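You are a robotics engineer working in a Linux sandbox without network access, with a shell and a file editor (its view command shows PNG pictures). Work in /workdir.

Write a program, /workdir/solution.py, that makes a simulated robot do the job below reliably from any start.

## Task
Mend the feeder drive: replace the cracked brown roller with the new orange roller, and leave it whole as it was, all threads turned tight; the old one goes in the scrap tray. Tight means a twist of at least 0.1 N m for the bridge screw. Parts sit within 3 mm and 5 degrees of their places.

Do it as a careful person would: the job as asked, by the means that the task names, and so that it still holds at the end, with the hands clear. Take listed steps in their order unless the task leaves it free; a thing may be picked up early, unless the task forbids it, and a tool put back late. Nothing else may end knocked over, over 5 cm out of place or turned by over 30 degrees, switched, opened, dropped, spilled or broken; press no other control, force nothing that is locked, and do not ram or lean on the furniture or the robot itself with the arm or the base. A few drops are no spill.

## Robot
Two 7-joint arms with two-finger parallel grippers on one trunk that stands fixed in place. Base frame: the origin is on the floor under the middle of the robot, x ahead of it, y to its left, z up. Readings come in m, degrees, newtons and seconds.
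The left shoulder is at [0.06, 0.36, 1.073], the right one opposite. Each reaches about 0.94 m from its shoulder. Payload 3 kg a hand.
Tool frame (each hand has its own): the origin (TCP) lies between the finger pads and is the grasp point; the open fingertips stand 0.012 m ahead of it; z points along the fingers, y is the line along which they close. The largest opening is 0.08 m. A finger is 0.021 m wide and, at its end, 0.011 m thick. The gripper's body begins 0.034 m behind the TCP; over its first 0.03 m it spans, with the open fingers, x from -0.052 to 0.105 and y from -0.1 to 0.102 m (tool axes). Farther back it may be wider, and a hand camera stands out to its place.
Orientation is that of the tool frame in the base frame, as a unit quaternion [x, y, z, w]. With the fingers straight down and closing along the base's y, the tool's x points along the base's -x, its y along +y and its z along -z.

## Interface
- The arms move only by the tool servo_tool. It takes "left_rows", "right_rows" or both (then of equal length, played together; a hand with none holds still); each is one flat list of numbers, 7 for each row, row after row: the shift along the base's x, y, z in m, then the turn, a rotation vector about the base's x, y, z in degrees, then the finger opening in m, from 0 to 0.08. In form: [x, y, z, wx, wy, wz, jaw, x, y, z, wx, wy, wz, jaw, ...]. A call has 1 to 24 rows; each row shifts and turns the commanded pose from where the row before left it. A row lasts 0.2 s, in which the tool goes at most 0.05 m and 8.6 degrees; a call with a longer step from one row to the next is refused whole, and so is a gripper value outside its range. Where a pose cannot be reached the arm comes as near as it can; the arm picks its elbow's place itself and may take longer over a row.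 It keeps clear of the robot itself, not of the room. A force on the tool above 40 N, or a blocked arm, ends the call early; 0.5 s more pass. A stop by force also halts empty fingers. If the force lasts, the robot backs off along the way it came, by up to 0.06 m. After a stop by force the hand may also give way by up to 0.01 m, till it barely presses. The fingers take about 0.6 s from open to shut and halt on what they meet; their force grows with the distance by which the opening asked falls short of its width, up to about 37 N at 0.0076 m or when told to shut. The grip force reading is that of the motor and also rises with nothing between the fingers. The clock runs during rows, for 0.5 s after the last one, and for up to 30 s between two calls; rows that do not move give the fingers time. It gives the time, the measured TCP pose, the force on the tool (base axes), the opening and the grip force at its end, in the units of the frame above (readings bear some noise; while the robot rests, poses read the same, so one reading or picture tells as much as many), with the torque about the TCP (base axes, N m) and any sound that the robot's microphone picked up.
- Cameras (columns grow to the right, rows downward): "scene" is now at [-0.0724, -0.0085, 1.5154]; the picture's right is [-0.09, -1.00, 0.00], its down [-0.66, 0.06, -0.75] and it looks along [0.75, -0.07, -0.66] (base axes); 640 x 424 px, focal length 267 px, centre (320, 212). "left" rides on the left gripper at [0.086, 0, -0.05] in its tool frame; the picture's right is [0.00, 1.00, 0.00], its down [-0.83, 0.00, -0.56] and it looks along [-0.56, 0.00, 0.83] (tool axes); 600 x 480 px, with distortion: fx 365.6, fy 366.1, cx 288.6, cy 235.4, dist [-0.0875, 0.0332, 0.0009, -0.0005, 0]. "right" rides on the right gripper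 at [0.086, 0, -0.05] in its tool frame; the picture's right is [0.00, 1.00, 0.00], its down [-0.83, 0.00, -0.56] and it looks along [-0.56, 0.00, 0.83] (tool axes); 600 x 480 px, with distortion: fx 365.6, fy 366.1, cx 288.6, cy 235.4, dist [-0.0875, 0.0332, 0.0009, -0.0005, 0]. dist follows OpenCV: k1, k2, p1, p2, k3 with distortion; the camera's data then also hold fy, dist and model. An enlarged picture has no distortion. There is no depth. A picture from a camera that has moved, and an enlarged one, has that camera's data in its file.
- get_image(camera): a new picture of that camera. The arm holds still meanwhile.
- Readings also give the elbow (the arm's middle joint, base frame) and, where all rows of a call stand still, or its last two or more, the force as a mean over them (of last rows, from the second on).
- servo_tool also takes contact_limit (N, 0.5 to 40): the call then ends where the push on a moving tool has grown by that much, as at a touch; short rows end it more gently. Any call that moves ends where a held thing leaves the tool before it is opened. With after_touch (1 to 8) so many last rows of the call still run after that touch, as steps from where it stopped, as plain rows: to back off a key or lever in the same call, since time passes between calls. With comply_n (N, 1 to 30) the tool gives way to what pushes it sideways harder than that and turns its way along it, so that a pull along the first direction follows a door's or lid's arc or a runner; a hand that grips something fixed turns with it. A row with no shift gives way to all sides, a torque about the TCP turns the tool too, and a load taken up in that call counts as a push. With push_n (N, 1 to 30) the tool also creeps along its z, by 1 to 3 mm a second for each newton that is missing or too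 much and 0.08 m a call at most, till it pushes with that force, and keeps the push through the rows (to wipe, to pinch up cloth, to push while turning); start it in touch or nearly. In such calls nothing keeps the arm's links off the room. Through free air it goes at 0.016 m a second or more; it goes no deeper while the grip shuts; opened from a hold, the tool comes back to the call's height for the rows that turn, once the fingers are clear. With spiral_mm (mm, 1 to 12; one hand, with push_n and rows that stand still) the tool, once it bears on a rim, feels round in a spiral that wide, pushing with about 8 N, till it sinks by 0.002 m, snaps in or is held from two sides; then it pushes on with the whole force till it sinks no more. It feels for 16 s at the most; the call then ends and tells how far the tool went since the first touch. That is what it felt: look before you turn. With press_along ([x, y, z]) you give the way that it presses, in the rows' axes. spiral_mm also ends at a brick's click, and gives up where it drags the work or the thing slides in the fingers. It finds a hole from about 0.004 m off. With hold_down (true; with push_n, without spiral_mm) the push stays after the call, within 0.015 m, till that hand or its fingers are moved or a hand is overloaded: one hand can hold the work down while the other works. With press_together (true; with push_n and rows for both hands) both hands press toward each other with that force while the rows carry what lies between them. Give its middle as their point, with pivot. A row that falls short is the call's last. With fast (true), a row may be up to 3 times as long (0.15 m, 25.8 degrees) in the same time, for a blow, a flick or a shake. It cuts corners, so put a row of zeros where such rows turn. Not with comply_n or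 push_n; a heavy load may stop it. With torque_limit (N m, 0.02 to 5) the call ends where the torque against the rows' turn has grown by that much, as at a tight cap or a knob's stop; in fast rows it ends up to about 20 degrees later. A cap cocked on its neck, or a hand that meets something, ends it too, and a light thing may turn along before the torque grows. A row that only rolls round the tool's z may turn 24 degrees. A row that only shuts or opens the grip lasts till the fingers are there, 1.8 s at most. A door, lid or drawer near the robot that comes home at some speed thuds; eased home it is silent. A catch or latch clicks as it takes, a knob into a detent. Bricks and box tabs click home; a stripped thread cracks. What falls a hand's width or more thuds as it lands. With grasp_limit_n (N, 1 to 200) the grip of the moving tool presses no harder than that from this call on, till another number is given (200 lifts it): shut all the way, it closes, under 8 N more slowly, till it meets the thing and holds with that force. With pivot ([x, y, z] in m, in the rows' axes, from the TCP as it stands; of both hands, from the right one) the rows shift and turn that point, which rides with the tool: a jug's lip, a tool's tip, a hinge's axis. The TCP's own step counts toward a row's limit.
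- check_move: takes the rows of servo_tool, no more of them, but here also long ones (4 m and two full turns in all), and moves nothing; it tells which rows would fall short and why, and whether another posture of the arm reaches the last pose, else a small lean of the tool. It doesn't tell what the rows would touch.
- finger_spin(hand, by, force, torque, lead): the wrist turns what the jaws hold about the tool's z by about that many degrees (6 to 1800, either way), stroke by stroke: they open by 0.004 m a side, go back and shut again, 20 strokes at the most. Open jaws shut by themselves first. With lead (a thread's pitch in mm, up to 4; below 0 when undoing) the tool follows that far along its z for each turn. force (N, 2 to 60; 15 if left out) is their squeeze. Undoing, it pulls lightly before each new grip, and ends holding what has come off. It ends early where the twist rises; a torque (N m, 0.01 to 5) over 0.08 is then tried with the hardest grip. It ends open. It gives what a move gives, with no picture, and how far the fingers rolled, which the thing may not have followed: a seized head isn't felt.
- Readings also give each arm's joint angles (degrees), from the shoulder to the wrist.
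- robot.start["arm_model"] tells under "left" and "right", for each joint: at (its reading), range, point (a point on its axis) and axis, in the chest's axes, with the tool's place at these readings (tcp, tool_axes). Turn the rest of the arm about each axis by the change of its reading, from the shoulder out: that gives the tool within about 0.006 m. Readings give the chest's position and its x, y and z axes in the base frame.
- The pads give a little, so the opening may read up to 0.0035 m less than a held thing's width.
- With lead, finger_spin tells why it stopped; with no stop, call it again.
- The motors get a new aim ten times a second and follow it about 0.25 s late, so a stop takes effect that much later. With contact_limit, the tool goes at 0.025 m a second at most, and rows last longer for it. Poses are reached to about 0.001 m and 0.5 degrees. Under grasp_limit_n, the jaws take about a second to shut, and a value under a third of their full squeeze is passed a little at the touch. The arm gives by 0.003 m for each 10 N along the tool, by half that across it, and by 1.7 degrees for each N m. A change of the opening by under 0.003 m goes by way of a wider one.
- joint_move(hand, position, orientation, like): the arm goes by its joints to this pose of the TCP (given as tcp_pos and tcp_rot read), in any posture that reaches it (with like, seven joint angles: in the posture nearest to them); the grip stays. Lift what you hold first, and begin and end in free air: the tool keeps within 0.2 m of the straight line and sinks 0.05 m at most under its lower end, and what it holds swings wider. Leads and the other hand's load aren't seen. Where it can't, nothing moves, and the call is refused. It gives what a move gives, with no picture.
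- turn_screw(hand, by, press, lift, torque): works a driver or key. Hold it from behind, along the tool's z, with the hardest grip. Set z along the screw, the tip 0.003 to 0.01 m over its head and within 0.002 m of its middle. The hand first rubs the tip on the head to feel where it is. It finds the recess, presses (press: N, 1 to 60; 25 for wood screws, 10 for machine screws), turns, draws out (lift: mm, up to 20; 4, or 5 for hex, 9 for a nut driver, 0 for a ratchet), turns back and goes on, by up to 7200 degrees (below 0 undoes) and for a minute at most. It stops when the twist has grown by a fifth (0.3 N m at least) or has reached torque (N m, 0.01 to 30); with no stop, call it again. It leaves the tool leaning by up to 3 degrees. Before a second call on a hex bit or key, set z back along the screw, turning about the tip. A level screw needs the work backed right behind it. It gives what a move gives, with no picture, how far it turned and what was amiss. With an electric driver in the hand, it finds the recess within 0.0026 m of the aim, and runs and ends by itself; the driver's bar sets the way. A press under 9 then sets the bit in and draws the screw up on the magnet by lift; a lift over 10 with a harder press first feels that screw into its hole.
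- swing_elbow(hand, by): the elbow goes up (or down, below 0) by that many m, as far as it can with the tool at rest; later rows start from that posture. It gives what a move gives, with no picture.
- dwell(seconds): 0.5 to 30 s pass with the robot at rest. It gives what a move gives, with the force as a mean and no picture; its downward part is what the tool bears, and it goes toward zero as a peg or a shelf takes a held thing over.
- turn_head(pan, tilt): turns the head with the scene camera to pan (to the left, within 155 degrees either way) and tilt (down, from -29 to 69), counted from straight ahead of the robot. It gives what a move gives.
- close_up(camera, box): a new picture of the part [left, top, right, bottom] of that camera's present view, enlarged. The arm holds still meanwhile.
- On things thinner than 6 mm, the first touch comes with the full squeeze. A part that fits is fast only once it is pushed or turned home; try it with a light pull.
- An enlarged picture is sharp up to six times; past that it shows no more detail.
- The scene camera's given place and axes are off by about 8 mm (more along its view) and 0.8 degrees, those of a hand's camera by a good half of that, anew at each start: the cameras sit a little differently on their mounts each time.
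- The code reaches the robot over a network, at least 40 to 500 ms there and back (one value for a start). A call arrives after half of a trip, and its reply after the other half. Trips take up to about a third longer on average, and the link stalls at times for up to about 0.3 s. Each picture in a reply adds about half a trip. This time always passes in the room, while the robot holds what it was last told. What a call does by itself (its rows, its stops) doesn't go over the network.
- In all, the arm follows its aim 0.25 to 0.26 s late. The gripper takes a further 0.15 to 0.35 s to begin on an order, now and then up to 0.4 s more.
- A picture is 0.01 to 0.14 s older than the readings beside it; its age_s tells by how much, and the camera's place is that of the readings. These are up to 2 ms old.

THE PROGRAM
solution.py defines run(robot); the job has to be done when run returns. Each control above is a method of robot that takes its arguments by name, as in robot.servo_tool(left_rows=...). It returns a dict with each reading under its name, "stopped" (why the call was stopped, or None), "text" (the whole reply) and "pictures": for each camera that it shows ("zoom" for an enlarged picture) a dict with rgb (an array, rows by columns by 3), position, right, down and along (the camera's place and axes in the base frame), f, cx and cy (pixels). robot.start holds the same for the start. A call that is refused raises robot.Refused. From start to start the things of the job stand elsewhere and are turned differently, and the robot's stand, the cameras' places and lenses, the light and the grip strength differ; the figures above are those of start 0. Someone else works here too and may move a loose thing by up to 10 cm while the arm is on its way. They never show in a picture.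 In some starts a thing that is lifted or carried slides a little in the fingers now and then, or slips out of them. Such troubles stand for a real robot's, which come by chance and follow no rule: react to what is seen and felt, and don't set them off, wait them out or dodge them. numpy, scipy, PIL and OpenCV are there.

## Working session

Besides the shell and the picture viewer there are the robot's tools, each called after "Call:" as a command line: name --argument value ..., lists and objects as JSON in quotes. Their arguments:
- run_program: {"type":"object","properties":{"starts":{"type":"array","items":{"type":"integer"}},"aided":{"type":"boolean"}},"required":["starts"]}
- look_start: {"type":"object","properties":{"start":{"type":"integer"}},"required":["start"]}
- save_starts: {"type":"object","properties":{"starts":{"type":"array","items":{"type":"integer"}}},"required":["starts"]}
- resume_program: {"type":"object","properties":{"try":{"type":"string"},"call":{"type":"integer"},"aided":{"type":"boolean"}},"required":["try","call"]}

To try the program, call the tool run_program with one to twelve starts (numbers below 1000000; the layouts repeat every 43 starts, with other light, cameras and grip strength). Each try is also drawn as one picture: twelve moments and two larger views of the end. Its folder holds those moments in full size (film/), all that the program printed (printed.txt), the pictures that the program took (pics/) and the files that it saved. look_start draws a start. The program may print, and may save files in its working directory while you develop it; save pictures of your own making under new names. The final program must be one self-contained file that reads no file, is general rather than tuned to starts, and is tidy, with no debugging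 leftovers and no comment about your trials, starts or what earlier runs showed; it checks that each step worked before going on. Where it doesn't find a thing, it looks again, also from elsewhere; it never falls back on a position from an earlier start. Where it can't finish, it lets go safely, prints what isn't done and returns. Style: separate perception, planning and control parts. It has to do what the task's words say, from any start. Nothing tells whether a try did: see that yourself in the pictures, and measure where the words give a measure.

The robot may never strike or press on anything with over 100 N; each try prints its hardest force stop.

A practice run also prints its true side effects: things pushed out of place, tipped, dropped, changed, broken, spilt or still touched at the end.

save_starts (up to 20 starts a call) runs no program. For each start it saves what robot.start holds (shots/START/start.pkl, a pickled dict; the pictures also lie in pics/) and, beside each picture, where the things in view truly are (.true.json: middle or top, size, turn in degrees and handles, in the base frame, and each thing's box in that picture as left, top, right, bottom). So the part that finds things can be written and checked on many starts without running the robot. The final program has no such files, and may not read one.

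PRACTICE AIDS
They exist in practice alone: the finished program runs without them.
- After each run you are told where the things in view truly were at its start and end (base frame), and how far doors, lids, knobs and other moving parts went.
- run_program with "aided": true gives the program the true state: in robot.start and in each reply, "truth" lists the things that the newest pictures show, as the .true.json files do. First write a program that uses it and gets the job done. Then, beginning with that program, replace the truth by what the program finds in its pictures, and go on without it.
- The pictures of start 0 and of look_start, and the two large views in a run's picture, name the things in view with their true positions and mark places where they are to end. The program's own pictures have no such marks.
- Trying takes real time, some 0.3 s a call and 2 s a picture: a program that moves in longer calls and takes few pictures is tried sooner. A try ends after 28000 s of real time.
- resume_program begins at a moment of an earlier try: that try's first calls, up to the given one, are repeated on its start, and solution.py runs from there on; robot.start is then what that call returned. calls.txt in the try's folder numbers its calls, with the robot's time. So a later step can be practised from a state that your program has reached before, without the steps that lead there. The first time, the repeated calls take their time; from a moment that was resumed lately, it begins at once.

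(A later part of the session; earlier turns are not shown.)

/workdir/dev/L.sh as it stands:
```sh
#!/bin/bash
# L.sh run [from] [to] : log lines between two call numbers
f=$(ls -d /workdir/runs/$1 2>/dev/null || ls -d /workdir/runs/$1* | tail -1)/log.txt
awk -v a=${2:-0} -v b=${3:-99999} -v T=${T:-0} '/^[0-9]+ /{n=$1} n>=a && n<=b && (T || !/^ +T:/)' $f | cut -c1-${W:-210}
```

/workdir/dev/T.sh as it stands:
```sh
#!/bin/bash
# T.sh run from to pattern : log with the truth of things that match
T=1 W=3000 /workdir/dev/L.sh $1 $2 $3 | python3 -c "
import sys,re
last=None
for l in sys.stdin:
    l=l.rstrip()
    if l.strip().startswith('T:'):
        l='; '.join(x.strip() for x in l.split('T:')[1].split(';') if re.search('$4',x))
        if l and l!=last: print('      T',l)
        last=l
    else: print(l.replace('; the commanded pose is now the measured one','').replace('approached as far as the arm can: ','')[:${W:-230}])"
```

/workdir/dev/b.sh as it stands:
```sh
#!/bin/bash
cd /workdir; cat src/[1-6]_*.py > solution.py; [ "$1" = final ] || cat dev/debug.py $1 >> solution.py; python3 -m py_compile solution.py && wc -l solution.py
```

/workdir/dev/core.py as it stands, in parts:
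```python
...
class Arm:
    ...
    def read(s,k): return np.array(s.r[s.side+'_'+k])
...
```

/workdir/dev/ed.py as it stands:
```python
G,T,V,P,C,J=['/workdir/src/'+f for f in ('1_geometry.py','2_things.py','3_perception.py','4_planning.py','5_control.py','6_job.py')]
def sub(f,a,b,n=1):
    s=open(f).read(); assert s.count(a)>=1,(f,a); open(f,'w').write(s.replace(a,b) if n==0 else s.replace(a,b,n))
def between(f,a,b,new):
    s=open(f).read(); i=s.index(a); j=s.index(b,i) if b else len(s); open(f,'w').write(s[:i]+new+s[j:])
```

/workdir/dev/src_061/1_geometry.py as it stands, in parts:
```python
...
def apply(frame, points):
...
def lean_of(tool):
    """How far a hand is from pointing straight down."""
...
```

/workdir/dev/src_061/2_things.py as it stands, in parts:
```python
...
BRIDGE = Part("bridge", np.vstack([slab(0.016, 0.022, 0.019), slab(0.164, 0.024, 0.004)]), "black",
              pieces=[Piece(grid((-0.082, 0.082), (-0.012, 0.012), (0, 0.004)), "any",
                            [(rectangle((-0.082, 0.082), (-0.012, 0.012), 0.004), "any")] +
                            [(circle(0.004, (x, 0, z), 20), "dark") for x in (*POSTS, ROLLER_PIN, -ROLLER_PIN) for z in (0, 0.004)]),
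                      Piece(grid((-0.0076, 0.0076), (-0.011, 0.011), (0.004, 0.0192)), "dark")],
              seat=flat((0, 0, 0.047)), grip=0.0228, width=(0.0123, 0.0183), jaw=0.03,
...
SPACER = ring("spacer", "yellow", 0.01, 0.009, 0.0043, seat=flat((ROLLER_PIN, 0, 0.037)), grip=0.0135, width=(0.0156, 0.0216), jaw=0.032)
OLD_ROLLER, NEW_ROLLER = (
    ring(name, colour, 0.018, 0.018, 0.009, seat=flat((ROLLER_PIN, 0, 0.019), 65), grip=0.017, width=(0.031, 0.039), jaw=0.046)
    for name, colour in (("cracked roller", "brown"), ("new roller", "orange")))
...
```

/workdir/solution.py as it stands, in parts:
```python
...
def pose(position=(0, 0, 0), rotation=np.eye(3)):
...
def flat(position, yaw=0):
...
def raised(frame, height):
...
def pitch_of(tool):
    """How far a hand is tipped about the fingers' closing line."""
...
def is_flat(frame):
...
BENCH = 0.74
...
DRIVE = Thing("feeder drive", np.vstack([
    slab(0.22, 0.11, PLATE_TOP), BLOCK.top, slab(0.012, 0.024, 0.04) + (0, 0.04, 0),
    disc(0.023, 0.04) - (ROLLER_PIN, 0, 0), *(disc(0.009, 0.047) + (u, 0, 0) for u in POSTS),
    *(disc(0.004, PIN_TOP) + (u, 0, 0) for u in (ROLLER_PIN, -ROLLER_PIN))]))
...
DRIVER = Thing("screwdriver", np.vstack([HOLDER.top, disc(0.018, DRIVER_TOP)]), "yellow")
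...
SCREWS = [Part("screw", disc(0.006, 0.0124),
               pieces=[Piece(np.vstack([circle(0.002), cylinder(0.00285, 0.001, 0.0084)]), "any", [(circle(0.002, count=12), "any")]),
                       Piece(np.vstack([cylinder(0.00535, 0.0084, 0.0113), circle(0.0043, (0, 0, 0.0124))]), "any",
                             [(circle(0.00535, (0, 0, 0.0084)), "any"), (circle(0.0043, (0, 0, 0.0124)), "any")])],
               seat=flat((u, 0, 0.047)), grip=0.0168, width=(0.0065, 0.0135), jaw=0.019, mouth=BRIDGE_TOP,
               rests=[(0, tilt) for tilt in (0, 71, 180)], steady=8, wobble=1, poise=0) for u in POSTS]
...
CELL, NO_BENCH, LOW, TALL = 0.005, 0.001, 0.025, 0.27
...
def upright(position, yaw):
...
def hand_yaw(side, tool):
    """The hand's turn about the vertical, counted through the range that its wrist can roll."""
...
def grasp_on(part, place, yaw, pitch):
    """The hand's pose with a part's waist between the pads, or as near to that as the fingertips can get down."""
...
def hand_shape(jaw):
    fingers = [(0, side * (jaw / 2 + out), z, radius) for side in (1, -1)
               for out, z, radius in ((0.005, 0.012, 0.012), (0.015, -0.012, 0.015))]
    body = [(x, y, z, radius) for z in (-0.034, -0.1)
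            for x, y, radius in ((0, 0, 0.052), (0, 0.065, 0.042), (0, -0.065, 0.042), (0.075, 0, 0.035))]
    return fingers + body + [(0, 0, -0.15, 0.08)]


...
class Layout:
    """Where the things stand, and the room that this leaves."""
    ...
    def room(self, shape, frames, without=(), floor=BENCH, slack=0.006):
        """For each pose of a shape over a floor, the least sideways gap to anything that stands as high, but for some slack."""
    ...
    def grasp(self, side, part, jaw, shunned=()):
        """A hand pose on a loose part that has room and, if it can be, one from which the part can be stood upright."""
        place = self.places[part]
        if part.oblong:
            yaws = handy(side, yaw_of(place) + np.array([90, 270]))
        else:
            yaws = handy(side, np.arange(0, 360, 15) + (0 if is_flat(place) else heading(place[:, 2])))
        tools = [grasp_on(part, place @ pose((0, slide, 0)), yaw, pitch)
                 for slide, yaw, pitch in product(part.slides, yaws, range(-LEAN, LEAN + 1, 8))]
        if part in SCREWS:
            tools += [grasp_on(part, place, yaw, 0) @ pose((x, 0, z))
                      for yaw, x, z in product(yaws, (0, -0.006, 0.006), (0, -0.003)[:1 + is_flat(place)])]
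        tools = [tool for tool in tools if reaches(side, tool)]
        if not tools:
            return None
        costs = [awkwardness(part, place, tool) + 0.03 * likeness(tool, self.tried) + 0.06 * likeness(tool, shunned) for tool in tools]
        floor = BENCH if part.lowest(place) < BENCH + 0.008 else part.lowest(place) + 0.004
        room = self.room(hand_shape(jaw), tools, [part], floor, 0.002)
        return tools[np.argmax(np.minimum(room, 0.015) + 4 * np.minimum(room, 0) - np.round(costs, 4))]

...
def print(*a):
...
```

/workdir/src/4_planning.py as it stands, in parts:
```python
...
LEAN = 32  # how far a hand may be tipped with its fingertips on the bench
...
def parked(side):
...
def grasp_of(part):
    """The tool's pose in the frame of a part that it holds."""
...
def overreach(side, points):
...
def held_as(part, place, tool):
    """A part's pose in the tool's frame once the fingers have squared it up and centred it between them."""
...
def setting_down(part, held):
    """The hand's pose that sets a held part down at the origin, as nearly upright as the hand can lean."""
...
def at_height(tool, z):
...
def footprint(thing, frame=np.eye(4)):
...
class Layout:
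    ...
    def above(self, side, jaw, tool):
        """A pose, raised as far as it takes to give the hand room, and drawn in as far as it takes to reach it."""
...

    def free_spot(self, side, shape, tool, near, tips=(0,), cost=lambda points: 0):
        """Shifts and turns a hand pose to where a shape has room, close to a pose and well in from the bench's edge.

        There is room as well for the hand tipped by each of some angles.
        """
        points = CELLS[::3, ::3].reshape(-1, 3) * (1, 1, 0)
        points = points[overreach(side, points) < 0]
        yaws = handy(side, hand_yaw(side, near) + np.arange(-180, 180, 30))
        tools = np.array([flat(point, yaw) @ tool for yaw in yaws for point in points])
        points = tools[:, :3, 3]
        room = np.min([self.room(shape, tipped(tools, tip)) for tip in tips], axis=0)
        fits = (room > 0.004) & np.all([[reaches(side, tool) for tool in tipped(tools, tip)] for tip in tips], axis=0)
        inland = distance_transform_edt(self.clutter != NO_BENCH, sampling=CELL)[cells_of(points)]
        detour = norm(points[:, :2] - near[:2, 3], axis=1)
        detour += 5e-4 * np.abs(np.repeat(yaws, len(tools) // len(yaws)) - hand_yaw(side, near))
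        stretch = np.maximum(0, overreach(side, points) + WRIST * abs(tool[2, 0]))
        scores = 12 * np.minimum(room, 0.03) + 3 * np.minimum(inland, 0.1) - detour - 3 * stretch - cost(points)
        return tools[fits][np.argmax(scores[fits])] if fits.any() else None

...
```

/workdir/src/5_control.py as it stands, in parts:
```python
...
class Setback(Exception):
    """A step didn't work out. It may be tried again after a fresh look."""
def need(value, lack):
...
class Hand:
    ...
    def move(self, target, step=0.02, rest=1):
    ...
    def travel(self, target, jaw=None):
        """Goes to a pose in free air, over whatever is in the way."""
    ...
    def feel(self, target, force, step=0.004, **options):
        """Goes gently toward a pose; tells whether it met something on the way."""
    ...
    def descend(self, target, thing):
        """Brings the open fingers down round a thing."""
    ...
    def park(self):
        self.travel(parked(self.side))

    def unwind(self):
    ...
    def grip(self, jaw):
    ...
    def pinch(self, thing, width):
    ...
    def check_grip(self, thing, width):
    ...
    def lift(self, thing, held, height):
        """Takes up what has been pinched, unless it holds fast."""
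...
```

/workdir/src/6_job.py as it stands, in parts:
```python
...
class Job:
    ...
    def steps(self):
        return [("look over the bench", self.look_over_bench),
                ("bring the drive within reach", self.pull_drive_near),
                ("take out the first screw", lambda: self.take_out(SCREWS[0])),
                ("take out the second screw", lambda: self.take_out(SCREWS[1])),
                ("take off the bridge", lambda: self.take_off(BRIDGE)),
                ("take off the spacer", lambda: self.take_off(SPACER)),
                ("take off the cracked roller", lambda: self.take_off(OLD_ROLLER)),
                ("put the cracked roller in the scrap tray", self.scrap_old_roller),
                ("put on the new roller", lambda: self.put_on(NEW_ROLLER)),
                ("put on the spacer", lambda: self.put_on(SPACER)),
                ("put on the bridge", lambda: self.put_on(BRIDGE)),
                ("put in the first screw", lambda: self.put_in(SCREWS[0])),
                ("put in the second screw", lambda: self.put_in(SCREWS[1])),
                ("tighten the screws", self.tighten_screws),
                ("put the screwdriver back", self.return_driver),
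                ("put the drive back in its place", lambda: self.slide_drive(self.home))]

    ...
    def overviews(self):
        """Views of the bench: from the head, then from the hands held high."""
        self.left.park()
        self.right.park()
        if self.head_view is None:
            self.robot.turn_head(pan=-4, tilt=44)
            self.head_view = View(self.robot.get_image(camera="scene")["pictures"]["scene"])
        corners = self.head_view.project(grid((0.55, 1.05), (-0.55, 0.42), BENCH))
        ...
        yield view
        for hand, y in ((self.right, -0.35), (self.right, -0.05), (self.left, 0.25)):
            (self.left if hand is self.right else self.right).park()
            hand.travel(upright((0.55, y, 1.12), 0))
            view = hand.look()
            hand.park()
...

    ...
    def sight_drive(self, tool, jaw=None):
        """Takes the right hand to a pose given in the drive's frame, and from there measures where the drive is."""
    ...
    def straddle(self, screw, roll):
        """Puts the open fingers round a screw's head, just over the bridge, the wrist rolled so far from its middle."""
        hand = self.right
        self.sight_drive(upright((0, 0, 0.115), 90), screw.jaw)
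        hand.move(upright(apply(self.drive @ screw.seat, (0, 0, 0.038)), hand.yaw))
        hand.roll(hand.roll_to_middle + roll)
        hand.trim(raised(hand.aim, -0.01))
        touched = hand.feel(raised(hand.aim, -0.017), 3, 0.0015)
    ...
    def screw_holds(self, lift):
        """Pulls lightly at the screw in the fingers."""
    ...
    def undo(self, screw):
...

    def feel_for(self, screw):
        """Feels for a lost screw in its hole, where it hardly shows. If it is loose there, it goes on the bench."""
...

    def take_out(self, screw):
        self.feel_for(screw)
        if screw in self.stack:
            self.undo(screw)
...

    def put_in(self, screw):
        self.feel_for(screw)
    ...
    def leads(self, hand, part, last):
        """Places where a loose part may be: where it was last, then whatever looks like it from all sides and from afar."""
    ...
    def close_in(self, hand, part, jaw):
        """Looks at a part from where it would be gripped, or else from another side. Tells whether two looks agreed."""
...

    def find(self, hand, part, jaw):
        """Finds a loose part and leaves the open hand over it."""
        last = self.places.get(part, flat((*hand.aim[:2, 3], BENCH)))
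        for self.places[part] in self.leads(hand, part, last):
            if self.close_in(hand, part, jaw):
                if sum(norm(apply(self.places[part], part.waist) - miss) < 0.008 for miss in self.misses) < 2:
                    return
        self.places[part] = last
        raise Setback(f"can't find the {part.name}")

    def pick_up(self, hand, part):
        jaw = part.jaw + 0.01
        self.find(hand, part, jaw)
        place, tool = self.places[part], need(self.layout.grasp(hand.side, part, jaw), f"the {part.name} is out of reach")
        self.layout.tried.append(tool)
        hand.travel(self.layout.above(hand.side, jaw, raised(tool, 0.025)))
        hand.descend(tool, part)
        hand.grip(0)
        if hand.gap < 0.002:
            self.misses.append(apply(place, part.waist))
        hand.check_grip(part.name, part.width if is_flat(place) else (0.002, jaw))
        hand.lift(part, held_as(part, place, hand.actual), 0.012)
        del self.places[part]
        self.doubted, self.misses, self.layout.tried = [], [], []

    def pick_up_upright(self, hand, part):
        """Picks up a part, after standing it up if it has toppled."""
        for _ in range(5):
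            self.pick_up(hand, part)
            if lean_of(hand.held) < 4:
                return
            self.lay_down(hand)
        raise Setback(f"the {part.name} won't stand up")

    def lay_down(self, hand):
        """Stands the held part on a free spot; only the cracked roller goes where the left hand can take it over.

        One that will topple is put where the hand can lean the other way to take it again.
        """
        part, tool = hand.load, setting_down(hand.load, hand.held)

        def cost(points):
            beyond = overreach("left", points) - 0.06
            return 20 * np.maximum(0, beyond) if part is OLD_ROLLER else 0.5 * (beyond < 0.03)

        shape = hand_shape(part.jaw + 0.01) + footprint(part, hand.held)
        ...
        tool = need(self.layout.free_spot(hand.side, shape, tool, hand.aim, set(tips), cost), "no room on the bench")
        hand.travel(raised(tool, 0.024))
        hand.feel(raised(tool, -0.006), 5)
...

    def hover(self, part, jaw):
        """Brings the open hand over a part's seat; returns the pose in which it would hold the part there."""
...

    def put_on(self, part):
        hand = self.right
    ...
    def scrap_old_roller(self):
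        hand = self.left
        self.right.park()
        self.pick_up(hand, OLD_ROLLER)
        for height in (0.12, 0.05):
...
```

```bash
cd /workdir; cat > /tmp/p.py <<'EOF'
exec(open('/workdir/dev/ed.py').read())
sub(P, '''    return fingers + body + [(0, 0, -0.15, 0.08)]
''', '''    palm = [(0, y, z, radius) for y in (-0.06, -0.03, 0, 0.03, 0.06) for z, radius in ((-0.023, 0.018), (-0.028, 0.028))]
    return fingers + palm + body + [(0, 0, -0.15, 0.08)]
''')
sub(P, "((0, 0, 0.052), (0, 0.065, 0.042), (0, -0.065, 0.042), (0.075, 0, 0.035))]", "((0, 0, 0.052), (0, 0.065, 0.042), (0, -0.065, 0.042), (0.075, 0, 0.035))]")
sub(P, '''            tools += [grasp_on(part, place, yaw, 0) @ pose((x, 0, z))
                      for yaw, x, z in product(yaws, (0, -0.006, 0.006), (0, -0.003)[:1 + is_flat(place)])]
''', '''            tools += [raised(grasp_on(part, place, yaw, pitch) @ pose((x, 0, 0)), z) for yaw, pitch, x, z in
                      product(yaws, (0, -16, 16)[:1 + 2 * is_flat(place)], (0, -0.006, 0.006), (0, 0.003)[:1 + is_flat(place)])]
''')
EOF
python3 /tmp/p.py; dev/b.sh; cat > /tmp/t.py <<'EOF'
exec(open('/workdir/solution.py').read().split('# ---- development only')[0])
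import time
L=Layout(); L.places[DRIVE]=flat((.735,-.167,BENCH),-45); L.places[DRIVER]=flat((.832,-.356,BENCH)); L.stack.remove(SCREWS[0])
print(CELL)
for u,v in ((.0544,-.0276),(.03,-.035),(0,-.035),(-.05,-.03),(.09,-.02),(.054,.025),(-.03,.04)):
  L.places[SCREWS[0]]=L.places[DRIVE]@flat((u,v,.016)); L.tried=[]
  for k in range(3):
    t0=time.time(); t=L.grasp('right',SCREWS[0],.029); r=inv(L.places[DRIVE])@t
    print(u,v,np.round(r[:3,3],4),round(hand_yaw('right',t)+45),round(pitch_of(t)),np.round(L.room(hand_shape(.029),[t],[SCREWS[0]],BENCH+.02,.002),4), round(time.time()-t0,2)); L.tried.append(t)
EOF
python3 /tmp/t.py
```

```text
1906 solution.py
0.005
0.0544 -0.0276 [ 0.056  -0.0334  0.0358] 105 0 [-0.0009] 0.17
0.0544 -0.0276 [ 0.0564 -0.0349  0.0309] 105 -16 [0.0021] 0.19
0.0544 -0.0276 [ 0.0582 -0.0341  0.0309] 120 -16 [-0.0038] 0.19
0.03 -0.035 [ 0.0316 -0.0408  0.0358] 105 0 [0.0062] 0.13
0.03 -0.035 [ 0.03   -0.041   0.0358] 90 0 [0.0003] 0.16
0.03 -0.035 [ 0.0338 -0.0415  0.0309] 120 -16 [-0.0018] 0.14
0 -0.035 [-0.0016 -0.0408  0.0358] 75 0 [0.0003] 0.15
0 -0.035 [ 0.0016 -0.0408  0.0358] 105 0 [0.0003] 0.19
0 -0.035 [ 0.003  -0.0402  0.0358] 120 0 [-0.0025] 0.21
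-0.05 -0.03 [-0.0516 -0.0358  0.0358] 75 0 [-0.0009] 0.21
-0.05 -0.03 [-0.052  -0.0373  0.0309] 75 -16 [0.0038] 0.24
-0.05 -0.03 [-0.0538 -0.0365  0.0309] 240 16 [-0.0038] 0.23
0.09 -0.02 [ 0.0894 -0.0194  0.0327] 135 8 [0.008] 0.16
0.09 -0.02 [ 0.0958 -0.0216  0.0358] -15 0 [0.006] 0.22
0.09 -0.02 [ 0.0891 -0.0198  0.0327] 165 8 [-0.0009] 0.23
0.054 0.025 [0.0556 0.0308 0.0358] 75 0 [-0.0038] 0.2
0.054 0.025 [0.0556 0.0308 0.0358] 75 0 [-0.0038] 0.22
0.054 0.025 [0.057  0.0302 0.0328] 240 0 [-0.01] 0.18
-0.03 0.04 [-0.033   0.0452  0.0358] 120 0 [-0.003] 0.22
-0.03 0.04 [-0.0284  0.0458  0.0358] 75 0 [-0.007] 0.2
-0.03 0.04 [-0.033   0.0452  0.0358] 120 0 [-0.003] 0.21
```

```bash
cd /workdir; cat > /tmp/x.py <<'EOF'
SEED = 5
def PLAN(u):
    r = lambda a, b: u(a, b) * (u(0, 1) < 0.5)
    return {'spacer': [r(.0, .12), 0, r(.0, .15)], 'cracked roller': [r(.0, .12), r(.02, .4)], 'new roller': [r(.02, .2)], 'bridge': [r(.0, .12), 0, r(.0, .15)]}
def KEEP(self, S): return S[:11]
EOF
cat dev/e2.py /tmp/x.py > /tmp/e.py; dev/b.sh /tmp/e.py
```

```text
1940 solution.py
```

Call:
run_program --starts '[0,2,4,5,8,9]' --aided true

```text
start 0: the program ran to its end; ended at 1153 s after 423 calls; force stops 0; side effects: none; picture: runs/065_start0/film.png
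truly, at the start (base frame, m): feeder drive base middle [0.826, -0.167, 0.767], turned -36.0 degrees; tape sprocket middle [0.808, -0.154, 0.772], turned -36.0 degrees; new orange roller middle [0.697, -0.413, 0.749], turned -144.0 degrees; brass spacer middle [0.844, -0.18, 0.781], turned -36.0 degrees; steel bridge middle [0.826, -0.167, 0.797], turned -36.0 degrees; bridge screw middle [0.769, -0.126, 0.789], turned -36.0 degrees; bridge screw middle [0.883, -0.208, 0.789], turned -36.0 degrees; cracked brown roller middle [0.844, -0.18, 0.768], turned -36.0 degrees; scrap top [0.78, 0.055, 0.744], turned 74.0 degrees; cross screwdriver middle [0.832, -0.356, 0.846], turned -107.0 degrees; scrap tray middle [0.78, 0.055, 0.755], turned 74.0 degrees
truly, at the end (base frame, m): feeder drive base middle [0.748, -0.167, 0.767], turned -35.0 degrees; tape sprocket middle [0.729, -0.153, 0.772], turned -35.0 degrees; new orange roller middle [0.697, -0.413, 0.749], turned -144.0 degrees; brass spacer middle [0.766, -0.18, 0.781], turned -40.0 degrees; steel bridge middle [0.75, -0.474, 0.75], turned -6.0 degrees; bridge screw middle [0.691, -0.322, 0.746], turned -72.0 degrees; bridge screw middle [0.676, -0.244, 0.746], turned -12.0 degrees; cracked brown roller middle [0.766, -0.18, 0.768], turned -38.0 degrees; scrap top [0.78, 0.055, 0.744], turned 74.0 degrees; cross screwdriver middle [0.832, -0.356, 0.846], turned -107.0 degrees
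dropped spacer 150
Trying to take off the spacer: the spacer slipped (emulated)
Trying to take off the spacer: can't find the spacer
Trying to take off the spacer: can't find the spacer
Trying to take off the spacer: can't find the spacer
Trying to take off the spacer: can't find the spacer
Trying to take off the spacer: can't find the spacer
Trying to take off the spacer: can't find the spacer
Not done: take off the spacer; take off the cracked roller; put the cracked roller in the scrap tray; put on the new roller; put on the spacer; put on the bridge

start 2: the program ran to its end; ended at 745 s after 347 calls; force stops 0; side effects: none; picture: runs/065_start2/film.png
truly, at the start (base frame, m): feeder drive base middle [0.716, 0.037, 0.767], turned -83.0 degrees; tape sprocket middle [0.713, 0.059, 0.772], turned -83.0 degrees; new orange roller middle [0.629, -0.269, 0.749], turned 97.0 degrees; brass spacer middle [0.719, 0.014, 0.781], turned -83.0 degrees; steel bridge middle [0.716, 0.037, 0.797], turned -83.0 degrees; bridge screw middle [0.707, 0.106, 0.789], turned -83.0 degrees; bridge screw middle [0.725, -0.033, 0.789], turned -83.0 degrees; cracked brown roller middle [0.719, 0.014, 0.768], turned -83.0 degrees; scrap top [0.8, 0.25, 0.744], turned -90.0 degrees; cross screwdriver middle [0.782, -0.306, 0.846], turned -107.0 degrees; scrap tray middle [0.8, 0.25, 0.755], turned -90.0 degrees
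truly, at the end (base frame, m): feeder drive base middle [0.677, 0.024, 0.767], turned -83.0 degrees; tape sprocket middle [0.674, 0.046, 0.772], turned -84.0 degrees; new orange roller middle [0.679, 0.002, 0.768], turned 177.0 degrees; steel bridge middle [0.677, 0.024, 0.797], turned 97.0 degrees; bridge screw middle [0.721, -0.185, 0.746], turned -122.0 degrees; bridge screw middle [0.793, -0.141, 0.744], turned -163.0 degrees; cracked brown roller middle [0.803, 0.25, 0.753], turned -92.0 degrees; scrap top [0.801, 0.249, 0.744], turned -90.0 degrees; cross screwdriver middle [0.782, -0.306, 0.846], turned -107.0 degrees
dropped bridge 147
Trying to take off the bridge: the bridge slipped (emulated)
dropped cracked roller 186
Trying to take off the cracked roller: the cracked roller slipped (emulated)
dropped new roller 234
Trying to put on the new roller: the new roller slipped (emulated)
dropped bridge 321
Trying to put on the bridge: the bridge slipped (emulated)
The feeder drive is mended.

start 4: the program ran to its end; ended at 880 s after 424 calls; force stops 0; side effects: none; picture: runs/065_start4/film.png
truly, at the start (base frame, m): feeder drive base middle [0.665, -0.046, 0.767], turned -86.0 degrees; tape sprocket middle [0.664, -0.024, 0.772], turned -86.0 degrees; new orange roller middle [0.674, -0.397, 0.749], turned 113.0 degrees; steel bridge middle [0.665, -0.046, 0.797], turned -86.0 degrees; bridge screw middle [0.66, 0.024, 0.789], turned -86.0 degrees; bridge screw middle [0.671, -0.116, 0.789], turned -86.0 degrees; cracked brown roller middle [0.667, -0.069, 0.768], turned -86.0 degrees; scrap top [0.8, 0.15, 0.744], turned -90.0 degrees; cross screwdriver middle [0.782, -0.406, 0.846], turned -107.0 degrees; scrap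 tray middle [0.8, 0.15, 0.755], turned -90.0 degrees; leaflet middle [0.977, -0.227, 0.873], turned -91.0 degrees
truly, at the end (base frame, m): feeder drive base middle [0.667, -0.049, 0.767], turned -86.0 degrees; tape sprocket middle [0.665, -0.027, 0.772], turned -86.0 degrees; new orange roller middle [0.668, -0.071, 0.768], turned -161.0 degrees; brass spacer middle [0.669, -0.071, 0.781], turned -123.0 degrees; steel bridge middle [0.668, -0.049, 0.797], turned -86.0 degrees; bridge screw middle [0.663, -0.259, 0.746], turned -142.0 degrees; bridge screw middle [0.72, -0.229, 0.746], turned -94.0 degrees; cracked brown roller middle [0.798, 0.148, 0.753], turned -58.0 degrees; scrap top [0.8, 0.15, 0.744], turned -90.0 degrees; cross screwdriver middle [0.782, -0.406, 0.846], turned -107.0 degrees
dropped spacer 144
Trying to take off the spacer: the spacer slipped (emulated)
Trying to take off the spacer: the spacer doesn't lift
Trying to take off the spacer: something is in the way of the spacer
Trying to take off the spacer: something is in the way of the spacer
dropped cracked roller 194
Trying to take off the cracked roller: the cracked roller slipped (emulated)
dropped new roller 240
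Trying to put on the new roller: the new roller slipped (emulated)
Trying to put on the new roller: the new roller doesn't go on its pin
The feeder drive is mended.

start 5: the program ran to its end; ended at 1282 s after 439 calls; force stops 0; side effects: none; picture: runs/065_start5/film.png
truly, at the start (base frame, m): feeder drive base middle [0.647, 0.029, 0.767], turned -78.0 degrees; tape sprocket middle [0.642, 0.051, 0.772], turned -78.0 degrees; new orange roller middle [0.718, -0.181, 0.749], turned -25.0 degrees; brass spacer middle [0.651, 0.007, 0.781], turned -78.0 degrees; steel bridge middle [0.647, 0.029, 0.797], turned -78.0 degrees; bridge screw middle [0.632, 0.097, 0.789], turned -78.0 degrees; bridge screw middle [0.661, -0.04, 0.789], turned -78.0 degrees; cracked brown roller middle [0.651, 0.007, 0.768], turned -78.0 degrees; scrap top [0.8, 0.25, 0.744], turned -90.0 degrees; scrap tray middle [0.8, 0.25, 0.755], turned -90.0 degrees; cross screwdriver middle [0.782, -0.306, 0.846], turned -107.0 degrees
truly, at the end (base frame, m): feeder drive base middle [0.647, 0.03, 0.767], turned -78.0 degrees; tape sprocket middle [0.643, 0.052, 0.772], turned -78.0 degrees; new orange roller middle [0.718, -0.181, 0.749], turned -25.0 degrees; brass spacer middle [0.652, 0.007, 0.781], turned -89.0 degrees; steel bridge middle [0.651, -0.414, 0.75], turned -101.0 degrees; bridge screw middle [0.645, -0.261, 0.746], turned -65.0 degrees; bridge screw middle [0.763, -0.125, 0.746], turned -51.0 degrees; cracked brown roller middle [0.653, 0.008, 0.768], turned -79.0 degrees; scrap top [0.8, 0.25, 0.744], turned -90.0 degrees; cross screwdriver middle [0.782, -0.306, 0.846], turned -107.0 degrees
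dropped bridge 129
Trying to take off the bridge: the bridge slipped (emulated)
dropped spacer 156
Trying to take off the spacer: the spacer slipped (emulated)
Trying to take off the spacer: can't find the spacer
Trying to take off the spacer: can't find the spacer
Trying to take off the spacer: can't find the spacer
Trying to take off the spacer: can't find the spacer
Trying to take off the spacer: can't find the spacer
Trying to take off the spacer: can't find the spacer
Not done: take off the spacer; take off the cracked roller; put the cracked roller in the scrap tray; put on the new roller; put on the spacer; put on the bridge

start 8: the program ran to its end; ended at 2028 s after 594 calls; force stops 0; side effects: none; picture: runs/065_start8/film.png
truly, at the start (base frame, m): feeder drive base middle [0.768, 0.011, 0.767], turned -93.0 degrees; tape sprocket middle [0.769, 0.034, 0.772], turned -93.0 degrees; new orange roller middle [0.687, -0.245, 0.749], turned -51.0 degrees; brass spacer middle [0.767, -0.011, 0.781], turned -93.0 degrees; steel bridge middle [0.768, 0.011, 0.797], turned -93.0 degrees; bridge screw middle [0.772, 0.081, 0.789], turned -93.0 degrees; bridge screw middle [0.764, -0.059, 0.789], turned -93.0 degrees; cracked brown roller middle [0.767, -0.011, 0.768], turned -93.0 degrees; scrap top [0.85, 0.3, 0.744], turned -90.0 degrees; cross screwdriver middle [0.832, -0.255, 0.846], turned -107.0 degrees; scrap tray middle [0.85, 0.3, 0.755], turned -90.0 degrees
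truly, at the end (base frame, m): feeder drive base middle [0.697, -0.026, 0.767], turned -94.0 degrees; tape sprocket middle [0.698, -0.004, 0.772], turned -94.0 degrees; new orange roller middle [0.687, -0.245, 0.749], turned -51.0 degrees; brass spacer middle [0.721, -0.217, 0.744], turned -96.0 degrees; steel bridge middle [0.753, -0.424, 0.75], turned -106.0 degrees; bridge screw middle [0.704, -0.379, 0.746], turned -86.0 degrees; bridge screw middle [0.705, -0.304, 0.746], turned -176.0 degrees; scrap top [0.85, 0.3, 0.744], turned -90.0 degrees
dropped bridge 168
Trying to take off the bridge: the bridge slipped (emulated)
dropped cracked roller 208
Trying to take off the cracked roller: the cracked roller slipped (emulated)
Trying to put the cracked roller in the scrap tray: can't find the cracked roller
Trying to put the cracked roller in the scrap tray: can't find the cracked roller
Trying to put the cracked roller in the scrap tray: can't find the cracked roller
Trying to put the cracked roller in the scrap tray: can't find the cracked roller
Trying to put the cracked roller in the scrap tray: can't find the cracked roller
Trying to put the cracked roller in the scrap tray: can't find the cracked roller
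Trying to put the cracked roller in the scrap tray: can't find the cracked roller
Not done: put the cracked roller in the scrap tray; put on the new roller; put on the spacer; put on the bridge

start 9: the program ran to its end; ended at 1042 s after 384 calls; force stops 0; side effects: none; picture: runs/065_start9/film.png
truly, at the start (base frame, m): feeder drive base middle [0.726, -0.065, 0.767], turned -87.0 degrees; tape sprocket middle [0.725, -0.043, 0.772], turned -87.0 degrees; new orange roller middle [0.656, -0.273, 0.749], turned 142.0 degrees; brass spacer middle [0.727, -0.088, 0.781], turned -87.0 degrees; steel bridge middle [0.726, -0.065, 0.797], turned -87.0 degrees; bridge screw middle [0.722, 0.005, 0.789], turned -87.0 degrees; bridge screw middle [0.73, -0.135, 0.789], turned -87.0 degrees; cracked brown roller middle [0.727, -0.088, 0.768], turned -87.0 degrees; scrap top [0.85, 0.2, 0.744], turned -90.0 degrees; cross screwdriver middle [0.832, -0.355, 0.846], turned -107.0 degrees; scrap tray middle [0.85, 0.2, 0.755], turned -90.0 degrees
truly, at the end (base frame, m): feeder drive base middle [0.732, -0.065, 0.767], turned -84.0 degrees; tape sprocket middle [0.729, -0.043, 0.772], turned -84.0 degrees; new orange roller middle [0.735, -0.087, 0.768], turned -127.0 degrees; brass spacer middle [0.734, -0.088, 0.781], turned 116.0 degrees; steel bridge middle [0.733, -0.065, 0.797], turned -84.0 degrees; bridge screw middle [0.719, -0.304, 0.746], turned -71.0 degrees; bridge screw middle [0.72, -0.229, 0.746], turned -139.0 degrees; cracked brown roller middle [0.855, 0.195, 0.753], turned -112.0 degrees; scrap top [0.85, 0.2, 0.744], turned -90.0 degrees; cross screwdriver middle [0.832, -0.356, 0.846], turned -125.0 degrees
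Trying to take out the first screw: the right hand was stopped on its way
dropped bridge 142
Trying to take off the bridge: the bridge slipped (emulated)
dropped spacer 168
Trying to take off the spacer: the spacer slipped (emulated)
Trying to take off the spacer: the spacer doesn't lift
Trying to take off the spacer: something is in the way of the spacer
Trying to take off the spacer: something is in the way of the spacer
Trying to take off the spacer: the spacer doesn't lift
dropped cracked roller 260
Trying to take off the cracked roller: the cracked roller slipped (emulated)
dropped new roller 305
Trying to put on the new roller: the new roller slipped (emulated)
dropped bridge 353
Trying to put on the bridge: the bridge slipped (emulated)
The feeder drive is mended.
```

```bash
cd /workdir; for f in runs/0[3-6]*/log.txt; do grep -B1 'slipped out' $f | grep -v '^--' | paste - - | awk -v f=$(basename $(dirname $f)) '{print f, $0}' | sed -E 's/F \[[^]]*\]//; s/Mz [-0-9.]+//; s/stopped in row ([0-9]+).*!!!/row \1/' | cut -c1-190; done | grep -v '^061\|^06[2-9]' | tail -32
```

```text
037_start8 55 r tighten.sight_drive.travel t149 [ 703.5 -110.8  994.7] y17/0.3   g 0.0 row 14 Trying to tighten: the screwdriver slipped out of the fingers
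039_start10 184 r put_on.sight_drive.travel t358 [ 693.3 -138.7  836.9] y-16/0.4   g 0.0 heard: thud | row 9 Trying to put on the bridge: the bridge slipped out of the fingers
039_start13 93 r take_off.lay_down.travel t201 [ 673.2 -148.4  846.9] y69/0.5   g 0.0001 row 10 Trying to undo the screws and take off the bridge: the bridge slipped out of the fingers
039_start8 183 r put_on.sight_drive.travel t400 [701.9 -64.  840.1] y3/0.3   g 0.0 row 15 Trying to put on the bridge: the bridge slipped out of the fingers
041_start8 167 l scrap_old_roller.travel t357 [732.8  33.3 858.6] y2/9.3   g 0.0003 row 14 Trying to put the cracked roller in the scrap tray: the cracked roller slipped out of the fingers
044_start10 222 r put_on.sight_drive.travel t450 [742.5 -94.4 820.4] y-19/0.3   g 0.0001 row 12 Trying to put on the bridge: the bridge slipped out of the fingers
054_start51 253 r put_on.sight_drive.travel t521 [ 702.2 -213.7  765.4] y7/0.3   g 0.0 row 8 Trying to put in the first screw: the screw slipped out of the fingers
054_start53 333 r put_on.lay_down.travel t589 [ 761.9 -259.7  923.8] y-21/14.5   g 0.0 heard: thud | row 13 Trying to put on the bridge: the bridge slipped out of the fingers
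054_start58 220 r put_on.sight_drive.travel t426 [ 703.7 -308.1  784.9] y-32/0.1   g 0.0 row 12 Trying to put on the bridge: the bridge slipped out of the fingers
054_start61 128 r take_off.lay_down.travel t237 [745.5 -85.9 826.3] y7/0.4   g 0.0002 row 2 Trying to take off the bridge: the bridge slipped out of the fingers
```

```bash
cd /workdir; dev/T.sh 065_start8 205 262 'rollerc' | grep -v 'recover.withdraw' | grep -v 'fit fit_part'  | cut -c1-170 | head -60;  dev/T.sh 065_start9 14 40 'screwdc' | grep -B4 -A3 'Trying' | cut -c1-250
```

```text
205 r take_off.feel t500 [693.8 -49.  780.4] y61/0.1 F [0.4, -2.5, -1.6] Mz -0.01 g 0.035 j16,51,12
206 r take_off.feel t502 [694.2 -48.8 819.5] y61/0.1 F [-0.5, 0.0, 0.1] Mz 0.0 g 0.035 j15,47,13
207 r take_off.lay_down.travel t506 [ 678.6 -142.   812.1] y84/0.2 F [0.1, 0.2, -1.6] Mz 0.04 g 0.0409 j3,41,17
208 r lay_down.travel.grip t508 [ 678.7 -141.7  812.1] y84/0.3 F [-0.2, 0.3, 0.2] Mz -0.02 g 0.0 j3,41,17
!!! dropped cracked roller 208
!!! Trying to take off the cracked roller: the cracked roller slipped (emulated)
212 r find.leads.travel t517 [ 649.7 -143.6  933.4] y0/0.5 F [0.7, 0.0, 0.4] Mz -0.01 g 0.0798 j12,23,8
213 get_image right pick_up.find.leads
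      T rollerc [663, -69, 775] 170.0/90
      search brown [671. -56. 740.] y0 q1.02
      search brown [685. -62. 740.] y0 q0.66
214 r find.close_in.travel t521 [668.2 -53.2 804.4] y-0/32.0 F [1.1, 0.2, 1.4] Mz -0.03 g 0.0557 j44,43,-22
215 get_image right find.close_in.measure
      search brown [721. -76. 740.] y0 q0.79
      locate cracked roller (array([651.5, -66.5, 772.8]), 'y-3/91 q0.41')
216 r find.close_in.travel t537 [651.6 -71.3 831.6] y87/16.1 F [-0.2, -0.1, -0.6] Mz 0.0 g 0.0557 j-20,49,46
217 get_image right find.close_in.measure
      search brown [672. -22. 740.] y0 q1.00
      locate cracked roller (array([662.7, -68.1, 774.2]), 'y170/91 q0.66')
218 r find.close_in.travel t570 [663.3 -66.3 830.6] y80/16.1 F [-0.1, -0.6, -0.1] Mz 0.0 g 0.0557 j5,50,31
219 get_image right find.close_in.measure
220 r take_off.pick_up.travel t573 [663.7 -65.5 805. ] y80/16.1 F [0.0, -0.1, -0.2] Mz 0.0 g 0.0557 j6,52,30
221 r take_off.pick_up.feel t575 [662.4 -65.6 779.7] y80/16.1 F [-0.1, 0.4, 0.5] Mz 0.01 g 0.0557 j7,54,28
222 r take_off.pick_up.grip t577 [662.3 -65.6 779.5] y80/16.1 F [-0.3, -0.5, -0.7] Mz -0.02 g 0.0344 j7,54,28
223 r take_off.pick_up.feel t578 [664.2 -66.1 793.9] y80/16.1 F [-0.1, 0.1, -0.2] Mz -0.02 g 0.0344 j6,53,29
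224 r take_off.lay_down.travel t583 [ 599.2 -155.6  789.5] y50/31.9 F [-0.2, -1.1, -1.2] Mz 0.02 g 0.0344 j-13,40,22
225 r take_off.lay_down.feel t586 [ 599.6 -156.7  763.7] y50/31.9 F [-0.1, 0.5, -0.1] Mz 0.04 g 0.0344 j-9,44,18 stopped in row 8 (right hand): touch
226 r take_off.lay_down.grip t587 [ 599.3 -156.5  762.9] y50/31.9 F [-0.4, 0.4, 0.7] Mz 0.0 g 0.0462 j-9,44,18 heard: thud
227 r take_off.lay_down.move t589 [ 599.8 -155.6  802.3] y50/32.0 F [-1.1, -0.4, 0.6] Mz -0.02 g 0.0462 j-16,39,25 heard: thud
===== 227 put the cracked roller in the scrap tray
228 r scrap_old_roller.travel t594 [ 450.9 -450.7 1080.4] y0/0.1 F [1.1, 0.1, 0.2] Mz 0.0 g 0.0462 j-136,42,130
229 l find.close_in.travel t600 [583.9 -98.9 939. ] y0/0.1 F [-0.4, -1.0, 0.1] Mz 0.0 g 0.056 j29,34,15
230 l find.close_in.travel t603 [ 599.5 -156.5  809.4] y-0/0.2 F [0.6, 0.7, 0.0] Mz 0.01 g 0.056 j35,56,12
231 get_image left find.close_in.measure
      T rollerc [161, -168, 55] 17.0/180
      search brown [ 650. -107.  740.] y0 q0.00
      locate cracked roller None
232 l find.close_in.travel t617 [ 601.6 -154.   804.4] y45/0.1 F [-0.2, 0.3, -0.4] Mz 0.04 g 0.056 j41,55,4
233 get_image left find.close_in.measure
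      search brown [ 650. -115.  740.] y0 q0.01
      locate cracked roller None
234 l find.leads.travel t632 [ 570.2 -154.7  934.1] y0/0.3 F [-0.4, 0.1, 0.5] Mz -0.02 g 0.0801 j36,40,12
235 get_image left pick_up.find.leads
      search brown [650. -97. 740.] y0 q0.19
      search brown [650. -97. 740.] y0 q0.19
236 l find.leads.travel t637 [ 600.1 -126.2  933.7] y-90/0.3 F [0.6, 0.6, -0.4] Mz -0.02 g 0.0801 j22,44,28
237 get_image left pick_up.find.leads
      search brown [482. -67. 740.] y0 q0.10
      search brown [482. -67. 740.] y0 q0.10
238 l find.leads.travel t643 [ 586.2 -179.5  937.6] y59/0.2 F [-0.3, 0.0, 0.9] Mz -0.01 g 0.0801 j45,46,2
239 get_image left pick_up.find.leads
      search brown [650. -63. 740.] y0 q0.18
      search brown [650. -63. 740.] y0 q0.18
240 l find.leads.travel t650 [ 618.7 -159.2  936.4] y-123/0.2 F [-1.0, 0.1, 0.1] Mz 0.04 g 0.0801 j24,53,32
241 l find.leads.travel t653 [ 627.1 -152.   933.2] y-170/0.3 F [-0.7, -0.4, 0.3] Mz -0.01 g 0.0801 j20,55,38
242 get_image left pick_up.find.leads
      search brown [ 696. -235.  740.] y0 q0.12
      search brown [ 696. -235.  740.] y0 q0.12
243 l find.leads.travel t660 [ 570.  -156.6  989.1] y0/0.3 F [0.2, 0.0, 0.3] Mz 0.01 g 0.0801 j36,37,13
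244 l find.leads.travel t661 [ 571.2 -157.2 1009.6] y0/0.3 F [-0.3, -0.5, -0.4] Mz -0.01 g 0.0801 j36,36,14
28 r take_out.undo.swing_back t66 [ 728.5 -134.8  804.8] y-53/0.3 F [0.4, -0.2, 0.1] Mz 0.01 g 0.0191 j20,47,-1
29 r undo.swing_back.move t67 [ 732.3 -137.8  806.9] y-53/0.5 F [0.3, 0.0, 0.1] Mz -0.01 g 0.0191 j19,48,-1
30 r take_out.undo.grip t68 [ 731.  -137.5  806.7] y-53/0.4 F [-3.6, -1.8, 0.7] Mz 0.01 g 0.0092 j19,48,-1
31 r take_out.undo.roll t71 [ 732.3 -137.3  809.4] y176/0.4 F [-0.8, -0.1, -0.5] Mz 0.0 g 0.0 j-11,56,38 stopped in row 11 (right hand): the held thing left the tool
!!! Trying to take out the first screw: the right hand was stopped on its way
32 l recover.withdraw.grip t72 [ 449.1  449.8 1080. ] y0/0.0 F [-0.3, 0.6, 0.1] Mz 0.03 g 0.0803 j-6,-26,-7
33 r recover.withdraw.grip t74 [ 732.3 -136.9  809.7] y176/0.4 F [-0.2, -0.6, 0.9] Mz 0.0 g 0.0192 j-11,56,38
34 r recover.withdraw t76 [ 732.8 -138.   861.7] y176/0.4 F [0.0, -0.3, -0.6] Mz 0.02 g 0.0192 j-13,51,40
```

```bash
cd /workdir; cat > /tmp/p.py <<'EOF'
exec(open('/workdir/dev/ed.py').read())
between(J, '    def feel_for(self, screw):', '    def take_out(self, screw):', '')
sub(J, '        self.feel_for(screw)\n', '', 0)
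between(J, '    def find(self, hand, part, jaw):', '    def lay_down(self, hand):', '''    def find(self, hand, part, jaw):
        """Looks for a loose part, and leaves the open hand over it. Tells whether it is found."""
        last = self.places.get(part, flat((*hand.aim[:2, 3], BENCH)))
        for self.places[part] in self.leads(hand, part, last):
            if self.close_in(hand, part, jaw):
                if sum(norm(apply(self.places[part], part.waist) - miss) < 0.008 for miss in self.misses) < 2:
                    return True
        self.places[part] = last
        return False

    def other(self, hand):
        return self.left if hand is self.right else self.right

    def grab(self, hand, part):
        """Finds a loose part and lifts it. Tells whether it is found."""
        jaw = part.jaw + 0.01
        self.other(hand).park()
        if not self.find(hand, part, jaw):
            return False
        place, tool = self.places[part], need(self.layout.grasp(hand.side, part, jaw), f"the {part.name} is out of reach")
        self.layout.tried.append(tool)
        hand.travel(self.layout.above(hand.side, jaw, raised(tool, 0.025)))
        hand.descend(tool, part)
        hand.grip(0)
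        if hand.gap < 0.002:
            self.misses.append(apply(place, part.waist))
        hand.check_grip(part.name, part.width if is_flat(place) else (0.002, jaw))
        hand.lift(part, held_as(part, place, hand.actual), 0.012)
        del self.places[part]
        self.doubted, self.misses, self.layout.tried = [], [], []
        return True

    def pick_up(self, hand, part):
        """Picks up a loose part. If it isn't within the hand's reach, the other hand brings it there."""
        if self.grab(hand, part):
            return
        self.doubted = []
        if self.grab(self.other(hand), part):
            self.lay_down(self.other(hand))
            if self.grab(hand, part):
                return
        raise Setback(f"can't find the {part.name}")

    def pick_up_upright(self, hand, part):
        """Picks up a part, after standing it up if it has toppled."""
        for _ in range(5):
            self.pick_up(hand, part)
            if lean_of(hand.held) < 4:
                return
            self.lay_down(hand)
        raise Setback(f"the {part.name} won't stand up")

''')
between(J, '    def lay_down(self, hand):', '        hand.travel(raised(tool, 0.024))', '''    def lay_down(self, hand):
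        """Stands the held part on a free spot, where the hand that needs it next can take it.

        One that will topple is put where the hand can lean the other way to take it again.
        """
        part, tool = hand.load, setting_down(hand.load, hand.held)
        taker = "left" if part is OLD_ROLLER and (hand is self.left or lean_of(hand.held) < 4) else "right"
        shape = hand_shape(part.jaw + 0.01) + footprint(part, hand.held)
        tips = -pitch_of(tool) * np.arange(3 if lean_of(hand.held) > LEAN + part.steady else 2)
        tool = need(self.layout.free_spot(hand.side, shape, tool, hand.aim, set(tips), taker), "no room on the bench")
''')
between(J, '    def hover(self, part, jaw):', '    def put_on(self, part):', '''    def unseat(self, part):
        """Draws a pinched part off its pin or out of its hole."""
        hand = self.right
        hand.lift(part, held_as(part, self.drive @ part.seat, hand.actual), 0.004)
        if part in self.stack:
            self.stack.remove(part)
        hand.feel(raised(hand.aim, part.mouth - part.seat[2, 3] + 0.004), 10)

    def feel_for(self, part):
        """Feels for a small part that has slipped on its seat, where it hardly shows, and lays it on the bench."""
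        hand, lost_at, grasp = self.right, self.right.aim, raised(self.drive @ part.seat @ grasp_of(part), 0.001)
        if part in self.stack or part in self.places or part not in (SPACER, *SCREWS):
            return
        hand.travel(raised(grasp, 0.05), part.jaw + 0.01)
        if not hand.feel(grasp, 5):
            hand.grip(0)
        if part.width[0] < hand.gap < part.width[1]:
            if part is SPACER or not self.screw_holds(0.004):
                self.unseat(part)
                return self.lay_down(hand)
            self.stack.append(part)
        hand.grip(part.jaw + 0.01)
        hand.move(raised(hand.aim, 0.04), rest=0)
        hand.travel(lost_at)

    def take_off(self, part):
        hand, grasp = self.right, part.seat @ grasp_of(part)
        self.feel_for(part)
        if part in self.stack:
            if part in SCREWS:
                self.undo(part)
            self.sight_drive(at_height(grasp, 0.115 if BRIDGE in self.stack else 0.09), part.jaw)
            hand.move(raised(self.drive @ grasp, 0.03), rest=0)
            hand.descend(self.drive @ grasp, part)
            hand.pinch(part.name, part.width)
            self.unseat(part)
        else:
            self.pick_up_upright(hand, part)
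        self.lay_down(hand)

''')
between(J, '    def take_out(self, screw):', '    def put_in(self, screw):', '')
sub(J, 'self.take_out(SCREWS', 'self.take_off(SCREWS', 0)
sub(J, '''        hand = self.right
        if part in self.stack:
            return
        self.pick_up_upright''', '''        hand = self.right
        self.feel_for(part)
        if part in self.stack:
            return
        self.pick_up_upright''')
sub(J, '''        hand = self.left
        self.right.park()
        self.pick_up(hand, OLD_ROLLER)''', '''        hand = self.left
        self.pick_up(hand, OLD_ROLLER)''')
sub(J, '''            (self.left if hand is self.right else self.right).park()
''', '')
sub(C, '''        self.travel(parked(self.side))
''', '''        if norm(self.aim - parked(self.side)) > 0.05:
            self.travel(parked(self.side))
''')
sub(P, 'tips=(0,), cost=lambda points: 0):', 'tips=(0,), taker="right"):')
sub(P, '''        There is room as well for the hand tipped by each of some angles.
''', '''        There is room as well for the hand tipped by each of some angles. A spot that the other hand can reach too is
        chosen if that hand is to take over, and else left free.
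''')
sub(P, '''        scores = 12 * np.minimum(room, 0.03) + 3 * np.minimum(inland, 0.1) - detour - 3 * stretch - cost(points)
''', '''        beyond = overreach("left" if side == "right" else "right", points)
        share = 0.5 * (beyond < 0.09) if taker == side else 20 * np.maximum(0, beyond - 0.06 * (taker == "left"))
        scores = 12 * np.minimum(room, 0.03) + 3 * np.minimum(inland, 0.15 if any(tips) else 0.1) - detour - 3 * stretch - share
''')
EOF
python3 /tmp/p.py; sed -n '/def overviews/,/def survey/p' src/6_job.py; grep -n "free_spot" src/*.py
```

```text
    def overviews(self):
        """Views of the bench: from the head, then from the hands held high."""
        self.left.park()
        self.right.park()
        if self.head_view is None:
            self.robot.turn_head(pan=-4, tilt=44)
            self.head_view = View(self.robot.get_image(camera="scene")["pictures"]["scene"])
        corners = self.head_view.project(grid((0.55, 1.05), (-0.55, 0.42), BENCH))
        box = np.clip([corners.min(axis=0) - 10, corners.max(axis=0) + 10], 0, self.head_view.size)
        view = View(self.robot.close_up(camera="scene", box=box.ravel().tolist())["pictures"]["zoom"])
        view.frame[:3, 3] -= self.head_error
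        yield view
        for hand, y in ((self.right, -0.35), (self.right, -0.05), (self.left, 0.25)):
            hand.travel(upright((0.55, y, 1.12), 0))
            view = hand.look()
            hand.park()
            yield view

    def survey(self, things):
src/4_planning.py:250:    def free_spot(self, side, shape, tool, near, tips=(0,), taker="right"):
src/6_job.py:400:        tool = need(self.layout.free_spot(hand.side, shape, tool, hand.aim, set(tips), taker), "no room on the bench")
src/6_job.py:526:        tool = need(self.layout.free_spot("right", bare, upright((0, 0, BENCH + length), 0), hand.aim), "no room on the bench")
```

```bash
cd /workdir; cat > /tmp/p.py <<'EOF'
exec(open('/workdir/dev/ed.py').read())
sub(J, '''            hand.travel(upright((0.55, y, 1.12), 0))
''', '''            self.other(hand).park()
            hand.travel(upright((0.55, y, 1.12), 0))
''')
sub(J, '''        hand.travel(raised(grasp, 0.05), part.jaw + 0.01)
        if not hand.feel(grasp, 5):
            hand.grip(0)
''', '''        hand.travel(raised(grasp, 0.05), SPACER.jaw)
        hand.feel(grasp, 5)
        if hand.aim[2, 3] - grasp[2, 3] < 0.003:
            hand.grip(0)
''')
sub(J, '''        hand.grip(part.jaw + 0.01)
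        hand.move(raised(hand.aim, 0.04), rest=0)
        hand.travel(lost_at)''', '''        hand.grip(SPACER.jaw)
        hand.move(raised(hand.aim, 0.04), rest=0)
        hand.travel(lost_at)''')
sub(J, "Feels for a small part that has slipped on its seat, where it hardly shows, and lays it on the bench.", "A small part may have dropped back on its seat, where it hardly shows: feels for it, and lays it on the bench.")
EOF
python3 /tmp/p.py
cat > /tmp/x.py <<'EOF'
SEED = 5
def PLAN(u):
    r = lambda a, b: u(a, b) * (u(0, 1) < 0.5)
    return {'spacer': [r(.0, .12), 0, r(.0, .15)], 'cracked roller': [r(.0, .12), r(.02, .4)], 'new roller': [r(.02, .2)], 'bridge': [r(.0, .12), 0, r(.0, .15)]}
def KEEP(self, S): return S[:11]
EOF
cat dev/e2.py /tmp/x.py > /tmp/e.py; dev/b.sh /tmp/e.py; python3 -m pyflakes solution.py 2>&1 | head
```

```text
1958 solution.py
python3.13: No module named pyflakes
```

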